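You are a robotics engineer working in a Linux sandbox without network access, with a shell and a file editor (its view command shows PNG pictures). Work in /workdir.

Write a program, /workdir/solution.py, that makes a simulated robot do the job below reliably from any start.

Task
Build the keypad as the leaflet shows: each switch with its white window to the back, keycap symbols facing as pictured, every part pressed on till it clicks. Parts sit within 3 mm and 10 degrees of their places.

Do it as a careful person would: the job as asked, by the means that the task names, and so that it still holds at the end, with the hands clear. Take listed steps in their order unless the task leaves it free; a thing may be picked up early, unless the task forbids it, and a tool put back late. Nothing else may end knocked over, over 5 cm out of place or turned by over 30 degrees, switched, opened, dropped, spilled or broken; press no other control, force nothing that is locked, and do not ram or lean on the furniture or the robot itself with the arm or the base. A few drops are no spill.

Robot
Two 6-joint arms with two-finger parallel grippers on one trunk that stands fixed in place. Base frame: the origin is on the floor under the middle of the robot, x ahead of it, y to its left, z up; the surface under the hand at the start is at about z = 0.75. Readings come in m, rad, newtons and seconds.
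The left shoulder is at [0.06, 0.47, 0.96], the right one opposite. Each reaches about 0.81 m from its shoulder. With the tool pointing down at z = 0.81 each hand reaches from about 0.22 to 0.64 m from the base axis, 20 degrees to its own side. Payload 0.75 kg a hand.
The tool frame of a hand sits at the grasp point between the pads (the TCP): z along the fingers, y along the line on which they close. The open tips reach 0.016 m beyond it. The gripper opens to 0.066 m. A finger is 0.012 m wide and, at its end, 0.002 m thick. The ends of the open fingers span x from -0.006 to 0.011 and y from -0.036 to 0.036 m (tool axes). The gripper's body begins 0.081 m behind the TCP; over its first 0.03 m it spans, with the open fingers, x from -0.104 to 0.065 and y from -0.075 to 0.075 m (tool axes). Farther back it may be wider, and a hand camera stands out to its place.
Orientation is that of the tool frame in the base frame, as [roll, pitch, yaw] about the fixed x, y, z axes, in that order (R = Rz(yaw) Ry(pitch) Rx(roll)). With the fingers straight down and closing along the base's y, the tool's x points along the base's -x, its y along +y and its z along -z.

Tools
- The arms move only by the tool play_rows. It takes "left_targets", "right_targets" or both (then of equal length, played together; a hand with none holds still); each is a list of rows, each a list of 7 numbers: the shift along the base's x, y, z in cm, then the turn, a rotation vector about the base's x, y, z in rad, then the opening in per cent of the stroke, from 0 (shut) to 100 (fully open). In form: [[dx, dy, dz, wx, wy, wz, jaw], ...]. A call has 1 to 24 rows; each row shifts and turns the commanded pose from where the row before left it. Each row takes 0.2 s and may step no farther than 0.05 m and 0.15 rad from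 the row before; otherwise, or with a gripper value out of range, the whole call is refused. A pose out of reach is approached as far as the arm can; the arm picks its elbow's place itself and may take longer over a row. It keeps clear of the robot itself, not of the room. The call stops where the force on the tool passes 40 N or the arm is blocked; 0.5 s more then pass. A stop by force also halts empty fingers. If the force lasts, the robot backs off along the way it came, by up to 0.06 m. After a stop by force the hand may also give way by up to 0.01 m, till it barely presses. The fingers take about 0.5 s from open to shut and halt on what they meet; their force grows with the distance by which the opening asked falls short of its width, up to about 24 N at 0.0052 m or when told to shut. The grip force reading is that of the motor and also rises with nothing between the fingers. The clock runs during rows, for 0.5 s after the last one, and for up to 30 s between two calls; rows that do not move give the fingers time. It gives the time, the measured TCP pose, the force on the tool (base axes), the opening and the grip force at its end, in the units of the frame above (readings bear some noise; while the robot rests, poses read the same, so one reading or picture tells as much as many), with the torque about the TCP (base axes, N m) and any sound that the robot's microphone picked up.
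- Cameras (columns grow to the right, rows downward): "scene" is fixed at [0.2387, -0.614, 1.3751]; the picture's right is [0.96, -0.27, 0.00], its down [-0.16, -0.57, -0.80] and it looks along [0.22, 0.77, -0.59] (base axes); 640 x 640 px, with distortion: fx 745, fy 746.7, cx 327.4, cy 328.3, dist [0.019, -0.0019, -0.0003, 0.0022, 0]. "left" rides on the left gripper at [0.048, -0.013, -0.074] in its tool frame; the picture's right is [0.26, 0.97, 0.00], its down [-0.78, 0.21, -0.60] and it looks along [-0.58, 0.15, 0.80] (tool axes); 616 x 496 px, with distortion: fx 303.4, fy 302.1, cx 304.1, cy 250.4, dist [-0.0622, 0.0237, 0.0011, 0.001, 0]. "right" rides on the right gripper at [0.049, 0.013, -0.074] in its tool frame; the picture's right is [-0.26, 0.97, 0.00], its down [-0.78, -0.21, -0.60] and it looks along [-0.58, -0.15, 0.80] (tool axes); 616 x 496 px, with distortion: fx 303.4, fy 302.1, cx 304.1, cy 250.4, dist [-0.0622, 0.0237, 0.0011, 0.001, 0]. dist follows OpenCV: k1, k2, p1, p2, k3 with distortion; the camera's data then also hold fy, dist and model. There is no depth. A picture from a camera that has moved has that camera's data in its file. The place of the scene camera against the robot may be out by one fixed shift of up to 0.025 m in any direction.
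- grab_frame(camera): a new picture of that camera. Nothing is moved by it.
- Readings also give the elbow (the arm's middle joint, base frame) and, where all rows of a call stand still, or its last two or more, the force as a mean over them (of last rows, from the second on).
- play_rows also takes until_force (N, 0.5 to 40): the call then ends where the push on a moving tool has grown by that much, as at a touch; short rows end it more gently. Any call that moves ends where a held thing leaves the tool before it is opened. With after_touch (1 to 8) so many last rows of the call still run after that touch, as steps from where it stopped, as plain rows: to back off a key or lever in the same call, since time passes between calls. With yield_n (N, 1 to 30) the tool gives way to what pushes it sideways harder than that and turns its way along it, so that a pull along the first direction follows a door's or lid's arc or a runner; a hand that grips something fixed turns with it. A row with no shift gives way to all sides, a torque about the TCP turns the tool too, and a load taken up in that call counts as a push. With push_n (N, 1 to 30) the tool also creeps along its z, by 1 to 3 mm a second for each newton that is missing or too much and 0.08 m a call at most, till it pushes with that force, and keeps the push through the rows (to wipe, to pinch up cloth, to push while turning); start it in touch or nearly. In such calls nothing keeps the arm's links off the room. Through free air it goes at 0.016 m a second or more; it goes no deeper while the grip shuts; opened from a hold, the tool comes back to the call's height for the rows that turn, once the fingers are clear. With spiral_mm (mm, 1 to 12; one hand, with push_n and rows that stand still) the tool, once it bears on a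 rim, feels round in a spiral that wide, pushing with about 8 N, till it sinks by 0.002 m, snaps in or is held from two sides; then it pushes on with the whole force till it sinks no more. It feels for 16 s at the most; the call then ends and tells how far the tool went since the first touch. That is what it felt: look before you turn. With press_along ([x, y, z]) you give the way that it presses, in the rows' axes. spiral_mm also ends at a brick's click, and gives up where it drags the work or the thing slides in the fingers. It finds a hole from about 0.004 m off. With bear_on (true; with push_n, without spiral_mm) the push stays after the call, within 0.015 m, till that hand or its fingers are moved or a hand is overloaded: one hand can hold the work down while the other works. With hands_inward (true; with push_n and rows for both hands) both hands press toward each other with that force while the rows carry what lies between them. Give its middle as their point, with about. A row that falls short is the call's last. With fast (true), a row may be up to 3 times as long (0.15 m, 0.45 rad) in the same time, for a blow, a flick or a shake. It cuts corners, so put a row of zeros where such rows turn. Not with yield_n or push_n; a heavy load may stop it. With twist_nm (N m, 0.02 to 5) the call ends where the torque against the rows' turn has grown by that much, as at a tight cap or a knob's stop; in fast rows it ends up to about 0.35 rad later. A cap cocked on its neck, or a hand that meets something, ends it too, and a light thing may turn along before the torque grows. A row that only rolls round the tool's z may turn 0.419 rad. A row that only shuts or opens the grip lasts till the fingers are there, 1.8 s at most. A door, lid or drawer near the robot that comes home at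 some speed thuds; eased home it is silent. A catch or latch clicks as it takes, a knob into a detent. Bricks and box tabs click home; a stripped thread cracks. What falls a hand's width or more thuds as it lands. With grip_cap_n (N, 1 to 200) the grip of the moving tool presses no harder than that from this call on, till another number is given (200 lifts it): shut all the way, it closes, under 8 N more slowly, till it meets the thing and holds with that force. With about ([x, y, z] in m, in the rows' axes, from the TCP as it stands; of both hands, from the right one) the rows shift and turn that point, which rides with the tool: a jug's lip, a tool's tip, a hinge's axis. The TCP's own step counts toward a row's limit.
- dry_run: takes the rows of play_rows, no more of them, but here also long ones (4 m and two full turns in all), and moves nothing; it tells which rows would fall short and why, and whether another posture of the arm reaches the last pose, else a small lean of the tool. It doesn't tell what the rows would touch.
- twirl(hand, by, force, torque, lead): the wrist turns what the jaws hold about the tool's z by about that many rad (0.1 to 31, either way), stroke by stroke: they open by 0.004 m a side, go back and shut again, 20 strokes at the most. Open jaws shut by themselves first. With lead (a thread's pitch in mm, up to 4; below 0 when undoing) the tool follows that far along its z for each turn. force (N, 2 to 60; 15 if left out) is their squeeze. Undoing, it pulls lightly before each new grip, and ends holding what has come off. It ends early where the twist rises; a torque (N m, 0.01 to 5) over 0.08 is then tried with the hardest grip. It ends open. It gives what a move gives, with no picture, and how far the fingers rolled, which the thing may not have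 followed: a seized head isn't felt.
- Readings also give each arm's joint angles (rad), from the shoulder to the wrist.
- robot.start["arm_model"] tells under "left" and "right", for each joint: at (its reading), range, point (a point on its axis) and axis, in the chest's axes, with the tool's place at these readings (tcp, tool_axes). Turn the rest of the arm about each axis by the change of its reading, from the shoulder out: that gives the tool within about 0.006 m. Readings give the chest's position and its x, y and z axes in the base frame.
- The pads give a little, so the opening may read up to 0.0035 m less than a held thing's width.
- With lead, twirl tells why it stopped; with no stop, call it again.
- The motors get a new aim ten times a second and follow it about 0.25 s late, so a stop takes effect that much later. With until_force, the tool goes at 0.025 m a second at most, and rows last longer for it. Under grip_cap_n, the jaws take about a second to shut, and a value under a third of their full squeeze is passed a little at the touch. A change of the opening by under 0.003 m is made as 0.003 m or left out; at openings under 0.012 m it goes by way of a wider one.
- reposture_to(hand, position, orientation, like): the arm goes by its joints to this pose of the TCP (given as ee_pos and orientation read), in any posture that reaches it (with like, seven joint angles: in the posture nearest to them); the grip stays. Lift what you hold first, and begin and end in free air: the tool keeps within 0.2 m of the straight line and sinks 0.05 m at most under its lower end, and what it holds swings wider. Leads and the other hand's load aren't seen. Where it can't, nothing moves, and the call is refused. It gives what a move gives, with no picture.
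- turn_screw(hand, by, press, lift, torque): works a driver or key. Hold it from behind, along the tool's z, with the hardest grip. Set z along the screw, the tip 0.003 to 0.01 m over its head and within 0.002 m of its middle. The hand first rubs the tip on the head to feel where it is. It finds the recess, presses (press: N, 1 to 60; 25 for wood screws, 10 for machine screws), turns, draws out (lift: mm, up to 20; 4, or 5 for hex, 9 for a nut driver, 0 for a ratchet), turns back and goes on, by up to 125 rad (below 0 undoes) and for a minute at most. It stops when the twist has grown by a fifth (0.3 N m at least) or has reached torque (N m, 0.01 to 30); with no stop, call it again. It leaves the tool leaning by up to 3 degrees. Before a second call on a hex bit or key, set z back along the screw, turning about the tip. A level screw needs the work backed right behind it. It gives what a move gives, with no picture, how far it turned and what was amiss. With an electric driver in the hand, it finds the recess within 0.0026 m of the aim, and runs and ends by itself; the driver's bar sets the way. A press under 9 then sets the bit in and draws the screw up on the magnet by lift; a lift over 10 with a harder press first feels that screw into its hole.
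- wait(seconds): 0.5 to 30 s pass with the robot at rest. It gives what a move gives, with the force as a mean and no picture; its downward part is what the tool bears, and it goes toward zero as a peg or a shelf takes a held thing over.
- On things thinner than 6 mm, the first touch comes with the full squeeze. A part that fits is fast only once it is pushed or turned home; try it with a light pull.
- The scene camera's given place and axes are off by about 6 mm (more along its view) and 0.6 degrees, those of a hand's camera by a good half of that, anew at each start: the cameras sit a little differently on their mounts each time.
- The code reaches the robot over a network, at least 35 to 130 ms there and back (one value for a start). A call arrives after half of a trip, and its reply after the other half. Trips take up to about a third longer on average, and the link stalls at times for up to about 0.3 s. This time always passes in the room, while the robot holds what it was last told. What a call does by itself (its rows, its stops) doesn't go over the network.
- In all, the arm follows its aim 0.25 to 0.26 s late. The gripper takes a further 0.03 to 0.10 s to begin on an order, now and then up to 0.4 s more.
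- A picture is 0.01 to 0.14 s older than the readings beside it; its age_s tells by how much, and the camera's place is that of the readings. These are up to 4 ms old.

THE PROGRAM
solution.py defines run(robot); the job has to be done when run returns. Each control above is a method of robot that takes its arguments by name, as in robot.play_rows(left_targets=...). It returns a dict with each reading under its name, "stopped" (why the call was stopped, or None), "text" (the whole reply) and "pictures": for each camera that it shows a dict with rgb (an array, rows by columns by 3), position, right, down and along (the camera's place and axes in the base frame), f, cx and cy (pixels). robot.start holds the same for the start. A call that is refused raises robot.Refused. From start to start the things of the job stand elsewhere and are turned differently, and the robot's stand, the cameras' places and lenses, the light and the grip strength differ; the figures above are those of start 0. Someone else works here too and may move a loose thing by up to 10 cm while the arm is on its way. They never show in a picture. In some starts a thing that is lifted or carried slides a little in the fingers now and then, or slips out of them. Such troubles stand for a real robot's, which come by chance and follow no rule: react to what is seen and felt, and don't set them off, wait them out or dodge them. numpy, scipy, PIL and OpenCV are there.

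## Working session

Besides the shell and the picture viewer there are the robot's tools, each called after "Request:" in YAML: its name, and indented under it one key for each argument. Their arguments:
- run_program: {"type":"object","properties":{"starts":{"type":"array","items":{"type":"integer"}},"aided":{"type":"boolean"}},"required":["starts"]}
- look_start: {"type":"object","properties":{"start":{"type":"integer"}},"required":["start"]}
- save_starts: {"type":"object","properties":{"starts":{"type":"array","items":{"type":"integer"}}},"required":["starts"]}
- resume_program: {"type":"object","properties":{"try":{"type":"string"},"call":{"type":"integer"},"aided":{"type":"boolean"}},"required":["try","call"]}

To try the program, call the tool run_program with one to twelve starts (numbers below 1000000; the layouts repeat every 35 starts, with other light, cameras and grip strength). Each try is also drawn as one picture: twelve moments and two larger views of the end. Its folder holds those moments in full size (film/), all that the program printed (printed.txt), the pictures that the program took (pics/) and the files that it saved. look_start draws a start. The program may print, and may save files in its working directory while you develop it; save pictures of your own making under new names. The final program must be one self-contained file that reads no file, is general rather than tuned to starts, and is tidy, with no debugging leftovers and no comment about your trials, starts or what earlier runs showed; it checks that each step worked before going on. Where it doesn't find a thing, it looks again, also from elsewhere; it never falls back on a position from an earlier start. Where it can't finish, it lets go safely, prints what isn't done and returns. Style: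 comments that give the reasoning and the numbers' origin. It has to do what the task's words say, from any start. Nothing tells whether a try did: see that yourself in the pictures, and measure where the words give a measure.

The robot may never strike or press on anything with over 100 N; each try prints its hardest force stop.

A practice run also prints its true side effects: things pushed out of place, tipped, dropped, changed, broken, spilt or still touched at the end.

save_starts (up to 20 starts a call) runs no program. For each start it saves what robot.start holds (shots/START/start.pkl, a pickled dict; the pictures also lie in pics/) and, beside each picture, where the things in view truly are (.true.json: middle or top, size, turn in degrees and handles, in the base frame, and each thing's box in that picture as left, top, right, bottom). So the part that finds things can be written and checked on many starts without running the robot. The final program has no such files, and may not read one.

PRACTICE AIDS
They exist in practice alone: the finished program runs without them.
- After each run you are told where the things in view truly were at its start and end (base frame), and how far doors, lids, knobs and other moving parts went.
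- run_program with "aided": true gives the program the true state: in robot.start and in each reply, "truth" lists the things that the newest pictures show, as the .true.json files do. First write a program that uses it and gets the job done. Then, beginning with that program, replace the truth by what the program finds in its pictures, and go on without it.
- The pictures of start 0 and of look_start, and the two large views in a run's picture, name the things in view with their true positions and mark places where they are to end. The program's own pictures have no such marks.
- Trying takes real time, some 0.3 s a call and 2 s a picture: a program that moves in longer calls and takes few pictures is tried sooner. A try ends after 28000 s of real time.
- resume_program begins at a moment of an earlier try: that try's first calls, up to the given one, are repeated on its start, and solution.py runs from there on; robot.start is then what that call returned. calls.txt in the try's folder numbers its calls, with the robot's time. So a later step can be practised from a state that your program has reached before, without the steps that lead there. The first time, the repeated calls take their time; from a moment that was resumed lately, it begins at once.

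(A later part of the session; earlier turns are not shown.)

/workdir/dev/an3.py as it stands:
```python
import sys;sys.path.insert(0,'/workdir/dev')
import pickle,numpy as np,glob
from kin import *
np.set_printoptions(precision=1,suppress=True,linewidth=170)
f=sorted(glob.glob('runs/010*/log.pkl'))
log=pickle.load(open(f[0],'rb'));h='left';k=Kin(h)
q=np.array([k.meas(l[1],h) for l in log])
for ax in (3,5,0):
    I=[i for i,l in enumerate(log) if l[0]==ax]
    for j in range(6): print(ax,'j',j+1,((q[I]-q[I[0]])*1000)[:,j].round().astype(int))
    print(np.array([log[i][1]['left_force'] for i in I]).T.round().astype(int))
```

Request:
run_program:
  starts: [10]
  aided: true

```text
start 10: the program ran to its end; ended at 70 s after 70 calls; force stops 0; side effects: none; picture: runs/010_start10/film.png
truly, at the start (base frame, m): keypad case middle [0.459, 0.04, 0.767], turned -90.0 degrees; blue key switch middle [0.4, 0.116, 0.759], turned -114.0 degrees; orange key switch middle [0.348, 0.117, 0.759], turned -79.0 degrees; purple key switch middle [0.452, 0.292, 0.759], turned -18.0 degrees; yellow keycap middle [0.562, 0.143, 0.755], turned -61.0 degrees; green keycap middle [0.388, 0.042, 0.755], turned 15.0 degrees; red keycap middle [0.273, -0.01, 0.755], turned 132.0 degrees; volume knob middle [0.549, 0.015, 0.758], turned 11.0 degrees; keycap rack middle [0.449, -0.12, 0.755], turned -90.0 degrees; switch rack middle [0.449, 0.2, 0.755], turned -90.0 degrees; preamp valve middle [0.527, -0.303, 0.789], turned -90.0 degrees; power valve middle [0.599, -0.303, 0.8], turned -90.0 degrees; pilot lamp lens middle [0.457, -0.407, 0.778], turned -90.0 degrees; valve rack middle [0.527, -0.355, 0.76], turned -90.0 degrees; rectifier valve middle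 [0.599, -0.355, 0.804], turned -90.0 degrees; preamp valve middle [0.527, -0.407, 0.789], turned -90.0 degrees
truly, at the end (base frame, m): keypad case middle [0.459, 0.04, 0.767], turned -90.0 degrees; blue key switch middle [0.4, 0.116, 0.759], turned -114.0 degrees; orange key switch middle [0.348, 0.117, 0.759], turned -79.0 degrees; purple key switch middle [0.452, 0.292, 0.759], turned -18.0 degrees; yellow keycap middle [0.562, 0.143, 0.755], turned -61.0 degrees; green keycap middle [0.388, 0.042, 0.755], turned 15.0 degrees; red keycap middle [0.273, -0.01, 0.755], turned 132.0 degrees; volume knob middle [0.549, 0.015, 0.758], turned 11.0 degrees; switch rack middle [0.449, 0.2, 0.755], turned -90.0 degrees; keycap rack middle [0.449, -0.12, 0.755], turned -90.0 degrees; leaflet middle [0.705, 0.055, 0.883], turned -94.0 degrees; preamp valve middle [0.527, -0.303, 0.789], turned -90.0 degrees; red patch lead middle [0.385, 0.497, 0.754]; power valve middle [0.599, -0.303, 0.8], turned -90.0 degrees; yellow power lead middle [0.283, 0.497, 0.752]; pilot lamp lens middle [0.457, -0.407, 0.778], turned -90.0 degrees
```

```bash
cd /workdir; python3 dev/an3.py
```

```text
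3 j 1 [ 0  0  0  0  0  1  1 -1  0  1  1  1  1  1  1  1  1  5  4  6  7  7]
3 j 2 [0 0 0 0 0 0 0 1 0 4 3 4 4 7 8 8 9 8 8 7 9 9]
3 j 3 [  0   0   1   1   1  -4  -5  -4  -3  -7  -7  -9  -9 -14 -17 -17 -17 -17 -15 -15 -17 -18]
3 j 4 [  0   2  -6  -5  -9  -8  -8 -11 -16 -14 -12 -18 -15 -15 -20 -20 -20 -26 -22 -25 -29 -27]
3 j 5 [ 0  1 -2 -3  4  9  7  3  8 13 12 14 18 21 25 22 24 26 20 24 27 26]
3 j 6 [ 0  2  5  8  7 12  9 12 13 13 13 16 14 11 18 16 21 21 20 18 21 22]
[[-6 -8  0  1 -3 -6 -4 -2 -6 -8 -5 -3 -7 -8 -7 -3 -3 -3 -1 -2 -5  0]
 [ 5  6  0  0  4  4  4  2  6  7  6  3  7  7  7  3  4  3  0  3  5  1]
 [ 0  0  0  2  1  1  0  0  0  0  0  1  1  1  0  0  0  0  1  1  0  1]]
5 j 1 [0 0 0 0 0 0 0 0 0 0 1 0 1 1 1 0 1 1 1 1 1 1]
5 j 2 [0 1 1 1 2 2 3 2 2 2 2 3 3 4 3 3 3 3 4 3 4 4]
5 j 3 [ 0 -1 -1 -2 -3 -4 -5 -4 -4 -4 -4 -5 -5 -6 -5 -4 -4 -4 -6 -4 -5 -5]
5 j 4 [ 0 -2 -2 -1 -4 -2 -1  1 -3  0  0  1 -4 -2  0  1 -2 -2  0 -3 -2  0]
5 j 5 [ 0  0  1 -1  2  5  4  3  3  2  3  5  1  2  4 -2  5 -1  1  2  6  5]
5 j 6 [ 0  6  0  1  4  7  6  9 17 10 14 17 20 19 22 19 28 26 25 24 28 27]
[[-5 -2 -4 -4 -5 -5 -7 -3 -3  0  0 -5 -1 -1  0  2 -3 -1  0 -4 -5 -5]
 [ 4  2  4  3  6  4  5  4  3  0  0  3  1  0  1 -2  4  0 -1  3  5  4]
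 [ 0  1  0  0  1  0  0  0  1  1  2  1  1  2  0  2  0  1  1  1  0  0]]
0 j 1 [ 0 -1 -1 -1 -1  0 -1 -1 -1  0 -1 -1 -1 -1 -2 -1 -1 -1 -2 -2 -2 -2 -2 -2]
0 j 2 [ 0  0  1  1  1  1  1  2  2  2  2  2  2  1  2  5  5  6  8  9  8  8 10 10]
0 j 3 [  0   0  -1  -3  -3  -4  -4  -4  -5  -5  -6  -6  -6  -5  -6 -12 -11 -13 -14 -17 -15 -15 -19 -20]
0 j 4 [ 0 -1 -1  0 -1 -1 -4 -2 -1  0 -1 -1  0  0  2 -2  0 -5 -3 -2 -2  0  0  1]
0 j 5 [ 0  5  4  2  6  0  4  4  5  0  4  7  8  4  5  5  3 10 11  9  5  7 12 13]
0 j 6 [ 0  0  2  0 -2 -4 -5 -4 -3 -2 -7 -5 -3 -1 -2 -4 -5  0 -1 -1 -1 -2 -2 -5]
[[-3 -5 -2  0 -8  0 -3 -7 -7  0 -3 -7 -6 -4 -6  1 -2 -8 -8 -2 -2 -5 -6 -8]
 [ 3  5  1  0  7 -1  3  5  6  0  2  6  6  3  4 -1  2  8  6  3  1  4  4  6]
 [ 1  0  0  1  0  2  0  0 -1  2  0  0  0  0  2  0  0  0  0  0  1 -1  0  0]]
```

```bash
mkdir -p /workdir/src; cd /workdir; cat > src/a_geometry.py <<'E'
import itertools

import cv2
import numpy as np
from scipy.spatial.transform import Rotation

MM = 0.001
DEG = np.pi / 180
TABLE = 0.75
UP = np.array([0.0, 0.0, 1.0])


# ---------------------------------------------------------------- geometry

def rot(vector):
    return cv2.Rodrigues(np.asarray(vector, float))[0]


def rot_x(angle):
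    return rot([angle, 0, 0])


def rot_y(angle):
    return rot([0, angle, 0])


def rot_z(angle):
    return rot([0, 0, angle])


def rotvec(matrix):
    return Rotation.from_matrix(matrix).as_rotvec()


def norm(vector):
    return float(np.linalg.norm(vector))


def wrap(angle):
    return (angle + np.pi) % (2 * np.pi) - np.pi


def swing(a, b):
    """The shortest turn, as a rotation vector, from unit vector a to b."""
    axis = np.cross(a, b)
    return axis * np.arctan2(norm(axis), a @ b) / max(norm(axis), 1e-12)


class Pose:
    """A rigid frame; a @ b chains frames, a(points) carries points."""

    def __init__(self, p=(0, 0, 0), R=np.eye(3)):
        self.p = np.array(p, float)
        self.R = np.array(R, float)

    def __matmul__(self, other):
        return Pose(self(other.p), self.R @ other.R)

    def __call__(self, points):
        return np.asarray(points) @ self.R.T + self.p

    def inv(self):
        return Pose(-self.R.T @ self.p, self.R.T)

    def moved(self, shift, turn=(0, 0, 0)):
        """Shifted, and turned about its own origin, in the parent's axes."""
        return Pose(self.p + shift, rot(turn) @ self.R)

    def minus(self, other):
        """The shift and turn for which other.moved() gives this frame."""
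        return np.r_[self.p - other.p, rotvec(self.R @ other.R.T)]

    @property
    def yaw(self):
        return np.arctan2(self.R[1, 0] - self.R[0, 1], self.R[0, 0] + self.R[1, 1])

    @property
    def tilt(self):
        return np.arccos(np.clip(self.R[2, 2], -1, 1))


DOWN = np.diag([-1.0, 1.0, -1.0])


def pointing(yaw, lean=0.0, roll=0.0):
    """Tool axes with the camera looking toward yaw and the fingers leant that way."""
    return rot_z(yaw) @ rot_y(-lean) @ rot_x(roll) @ DOWN


E
cat > src/b_arm.py <<'E'
from a_geometry import *  #DEV
# -------------------------------------------------------------------- arms

# Link lengths, from robot.start["arm_model"] turned back to zero readings.
UPPER_ARM = np.array([0.05955, 0.0, 0.3])
FOREARM = 0.3
WRIST_TO_TCP = 0.1998
STROKE = 0.066
# A joint rests short of its aim by its sag, and by a band of friction on the
# side it came from (rad, measured with slow sweeps of each joint).
SAG = np.array([0, -20, -8, 0, 2, 0]) * 1e-3
BAND = np.array([4.5, 13.5, 6, 1.5, 2, 3]) * 1e-3
# Stiffness of shoulder and elbow (N m/rad): motor torque against aim error.
SHOULDER_STIFFNESS, ELBOW_STIFFNESS = 140.0, 370.0


class Blocked(Exception):
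    """A move cannot be made, or met something on its way."""


class Arm:
    """One arm, steered joint by joint so that sag and friction can be allowed for."""

    def __init__(self, robot, side):
        self.robot, self.side = robot, side
        self.sign = 1 if side == "left" else -1
        self.shoulder = np.array([0.06, 0.47 * self.sign, 0.96])
        self.jaw = 100.0
        self.sounds = []
        self.take(robot.start)
        self.aim = self.q + SAG

    def forward(self, q):
        upper = rot_z(-self.sign * q[0]) @ rot_y(q[1])
        fore = upper @ rot_y(q[2])
        R = fore @ rot_z(-self.sign * q[3]) @ rot_y(q[4]) @ rot_z(-self.sign * q[5])
        return Pose(self.shoulder + upper @ UPPER_ARM + fore[:, 2] * FOREARM
                    + R[:, 2] * WRIST_TO_TCP, R)

    def joints(self, pose):
        """Elbow-up solution; a pose out of reach gives a straight arm."""
        wrist = pose.p - WRIST_TO_TCP * pose.R[:, 2] - self.shoulder
        heading = np.arctan2(wrist[1], wrist[0])
        upper, crank = norm(UPPER_ARM), np.arctan2(UPPER_ARM[0], UPPER_ARM[2])
        bend = np.arccos(np.clip((wrist @ wrist - upper ** 2 - FOREARM ** 2)
                                 / (2 * upper * FOREARM), -1, 1))
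        rise = (np.arctan2(norm(wrist[:2]), wrist[2])
                - np.arctan2(FOREARM * np.sin(bend), upper + FOREARM * np.cos(bend)))
        M = (rot_z(heading) @ rot_y(rise + bend)).T @ pose.R
        return np.array([-self.sign * heading, rise - crank, bend + crank,
                         -self.sign * np.arctan2(M[1, 2], M[0, 2]),
                         np.arccos(np.clip(M[2, 2], -1, 1)),
                         -self.sign * np.arctan2(M[2, 1], -M[2, 0])])

    @staticmethod
    def slack(q):
        """How far (rad) the posture is from a straight elbow or wrist, or a joint's end."""
        return min(q[2] - 0.38, 2.6 - q[2], q[4] - 0.2, 2.15 - q[4], 3.0 - abs(q[5]),
                   1.9 - abs(q[3]), 1.2 - q[1], 2.0 - abs(q[0]))

    def take(self, reply):
        turn = Rotation.from_euler("xyz", reply[self.side + "_orientation"])
        self.read = Pose(reply[self.side + "_ee_pos"], turn.as_matrix())
        self.q = self.joints(self.read)
        self.width = reply[self.side + "_grip_width"]
        self.force = np.array(reply[self.side + "_force"])
        self.reply = reply

    def play(self, aims, jaws=None):
        """Send joint aims, one a row; longer steps are split to fit the row limits."""
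        rows, last = [], self.forward(self.aim)
        for i, aim in enumerate(aims):
            pose = self.forward(aim)
            step = pose.minus(last)
            count = int(max(norm(step[:3]) / 0.048, norm(step[3:]) / 0.148)) + 1
            self.jaw = self.jaw if jaws is None else jaws[i]
            row = np.r_[step[:3] * 100 / count, step[3:] / count, self.jaw]
            rows += [row.tolist()] * count
            last = pose
        self.aim = np.array(aims[-1])
        for first in range(0, len(rows), 24):
            reply = self.robot.play_rows(**{self.side + "_targets": rows[first:first + 24]})
            self.take(reply)
            self.sounds += [line for line in reply["text"].splitlines() if "click" in line]
            if reply["stopped"]:
                self.aim = self.q + SAG
                raise Blocked(reply["stopped"])

    def route(self, start, goal, stride):
        """Postures from start to goal: an arc about the shoulder, with the wrist
        rolled the way round that keeps it inside its range."""
        def coordinates(q):
            pose = self.forward(q)
            arm = pose.p - self.shoulder
            lean = swing(-UP, pose.R[:, 2])
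            yaw = Pose(R=rot(-lean) @ pose.R @ DOWN).yaw
            near = self.sign * (q[5] + q[3] * np.cos(q[4]) - q[0])
            return np.r_[np.arctan2(arm[1], arm[0]), norm(arm[:2]), arm[2], lean,
                         near + wrap(yaw - near)]

        a, b = coordinates(start), coordinates(goal)
        length = norm([(b[0] - a[0]) * max(a[1], b[1]), b[1] - a[1], b[2] - a[2]])
        count = int(max(length / stride, norm(b[3:] - a[3:]) / 0.135)) + 1
        path = []
        for t in np.arange(1, count + 1) / count:
            c = a + t * (b - a)
            place = self.shoulder + [c[1] * np.cos(c[0]), c[1] * np.sin(c[0]), c[2]]
            path.append(self.joints(Pose(place, rot(c[3:6]) @ rot_z(c[6]) @ DOWN)))
        return path

    def move(self, *poses, stride=0.03, jaw=None, free=True):
        """Go through poses as the motors read them. A free move also corrects the
        aim by what was missed; one that may end in contact must not."""
        aims, here = [], self.q
        for pose in poses:
            goal = self.joints(pose)
            if self.slack(goal) < -0.06:
                raise Blocked("out of reach")
            path = self.route(here, goal, stride)
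            for i, q in enumerate(path):
                ahead = q - (path[i - 3] if i >= 3 else here)
                aims.append(q + SAG + BAND * np.clip(ahead / 0.002, -1, 1))
            here = goal
        if jaw is not None:
            self.jaw = min(100.0, 100 * jaw / STROKE)
        self.play(aims)
        if free:
            # Aims scatter by about 2.5 mrad, so half of a small miss is chance.
            miss = self.q - here
            self.aim += miss - np.clip(miss / 2, -0.0025, 0.0025)

    def settle(self, pose, within=0.7 * MM, tries=4):
        """Repeat short moves till the fingertips are read near their place."""
        for _ in range(tries):
            miss = pose.minus(self.read)
            if norm(miss[:2]) < within and abs(miss[2]) < 2 * within and norm(miss[3:]) < 0.02:
                break
            self.move(pose, stride=0.006)

    def grip(self, opening):
        self.jaw = min(100.0, 100 * opening / STROKE)
        self.play([self.aim] * 2)

    def load(self, newtons):
        """The change of aim that presses straight down; shifting the aim down
        instead would tip the stiff wrist and drag the work sideways."""
        arm = norm((self.read.p - self.shoulder)[:2])
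        elbow = (rot_y(self.q[1]) @ UPPER_ARM)[0]
        return newtons * np.array([0, arm / SHOULDER_STIFFNESS,
                                   (arm - elbow) / ELBOW_STIFFNESS, 0, 0, 0])


E
cat > solution.py <<'E'
import sys; sys.path.insert(0,'/workdir/src')
from b_arm import *
import pickle
np.set_printoptions(precision=1,suppress=True)
def run(robot):
    A={h:Arm(robot,h) for h in ('left','right')}; log=[]
    T={t['name']:t for t in robot.start['truth']}
    def pic(a,tag,cam=None):
        g=robot.grab_frame(camera=cam or a.side)
        d=dict(g['pictures'][cam or a.side]); d.update(q=a.q.copy(),read=(a.read.p,a.read.R),width=a.width,truth=g['truth'],tag=tag,hand=a.side,cam=cam or a.side,force=a.force)
        log.append(d); T.update({t['name']:t for t in g['truth']})
    def park(a): a.move(Pose(a.read.p*[1,1,0]+[0,0,.95],a.read.R),Pose([.25,.42*a.sign,.98],DOWN))
    rng=np.random.default_rng(int(robot.start['left_ee_pos'][0]*1e4))
    try:
      for a in A.values(): park(a)
      pic(A['left'],'scene','scene')
      for a in A.values():
        for p,ln in [([.38,.26,.98],-.3),([.36,.04,.98],-.2)]:
            a.move(Pose(np.array(p)*[1,a.sign,1],pointing(0,ln))); pic(a,'survey')
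        # views of the case
        n=0
        for i in range(300):
            c=np.array(T['keypad case']['centre'])
            R=pointing(rng.uniform(-3.1,3.1) if n>2 else rng.uniform(-1,1),rng.uniform(-.3,.5) if n%2 else 0)
            cam=R@[.048,-.013*a.sign,-.074]; ray=R@[-.25,0,.97]
            h=rng.uniform(.16,.26); p=c-ray*h/abs(ray[2])-cam
            P=Pose(p,R)
            if a.slack(a.joints(P))<.03 or p[0]>.52 or p[2]<.83: continue
            a.move(Pose(np.r_[a.read.p[:2],max(a.read.p[2],.86)],a.read.R) if a.read.p[2]<.86 else a.read,P); pic(a,'case'); n+=1
            if n==5: break
        for name in [k for k in T if 'key ' in k or 'keycap' in k and 'rack' not in k or 'volume' in k]:
            for i in range(100):
                t=T[name]; c=np.array(t['centre'])
                if (c[1]-.0)*a.sign<0: break
                R=pointing(rng.uniform(-2,2),0 if i<10 else rng.uniform(0,.6))
                cam=R@[.048,-.013*a.sign,-.074]; ray=R@[-.4,0.1*a.sign,.92]
                h=rng.uniform(.11,.15); p=c-ray*h-cam
                P=Pose(p,R)
                if a.slack(a.joints(P))<.03 or P([-.104,0,-.08])[0]>.66 or p[2]<.795: continue
                up=lambda P:Pose(np.r_[P.p[:2],max(P.p[2],.84)],P.R)
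                if a.slack(a.joints(up(P)))<0: continue
                a.move(up(a.read),up(P),P,jaw=.036); 
                m=P.minus(a.read)*1000; a.settle(P); print('miss',m,'->',P.minus(a.read)*1000)
                pic(a,name); break
        a.jaw=100; park(a)
    except Blocked as e: print('blocked',e)
    pickle.dump(log,open('log.pkl','wb'))
E
python3 - <<'E'
import sys; sys.path.insert(0,'/workdir/src');sys.path.insert(0,'/workdir/dev')
from b_arm import *; from mont import load
class R: start=load(0)
for h in ('left','right'):
    a=Arm(R,h); print(a.q,R.start[h+'_joint angles'],a.forward(a.q).minus(a.read))
    for y,l in [(2.5,.5),(-2.5,-.4),(1.5,0)]:
        g=a.joints(Pose([.4,.1*a.sign,.85],pointing(y,l))); p=np.array(a.route(a.q,g,.03)); print(len(p),g.round(2),np.abs(np.diff(p,axis=0)).max(0).round(2))
E
```

```text
[ 9.00524751e-01  2.65750670e-01  1.33998392e+00 -3.96558411e-05
  1.55834094e+00  8.96809884e-01] [0.901, 0.267, 0.0, 1.34, 0.0, 1.559, 0.895] [ 0.00000000e+00  2.77555756e-17  2.22044605e-16 -1.09389411e-17
 -1.93596064e-17  3.59852615e-17]
29 [ 0.8   1.13  0.46  0.08  2.04 -2.97] [0.   0.06 0.09 0.   0.05 0.13]
19 [ 0.98  0.65  1.36 -0.43  1.19 -1.34] [0.01 0.03 0.01 0.02 0.03 0.12]
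12 [ 0.83  0.64  1.33 -0.    1.17  2.33] [0.01 0.04 0.02 0.   0.04 0.12]
[ 1.04978482e+00  2.23293778e-01  1.28214267e+00 -1.78333000e-04
  1.65639131e+00  1.04509076e+00] [1.049, 0.223, 0.0, 1.283, 0.002, 1.656, 1.044] [ 0.00000000e+00  1.38777878e-17  0.00000000e+00  3.44674878e-17
 -1.27767366e-17 -1.25139892e-16]
19 [ 0.64  0.73  1.24  0.49  1.35 -2.01] [0.02 0.04 0.03 0.03 0.03 0.16]
29 [ 0.86  0.44  1.75 -0.16  0.57 -2.81] [0.01 0.02 0.02 0.01 0.04 0.14]
12 [ 0.83  0.64  1.33  0.    1.17 -0.67] [0.02 0.05 0.02 0.   0.05 0.14]
```

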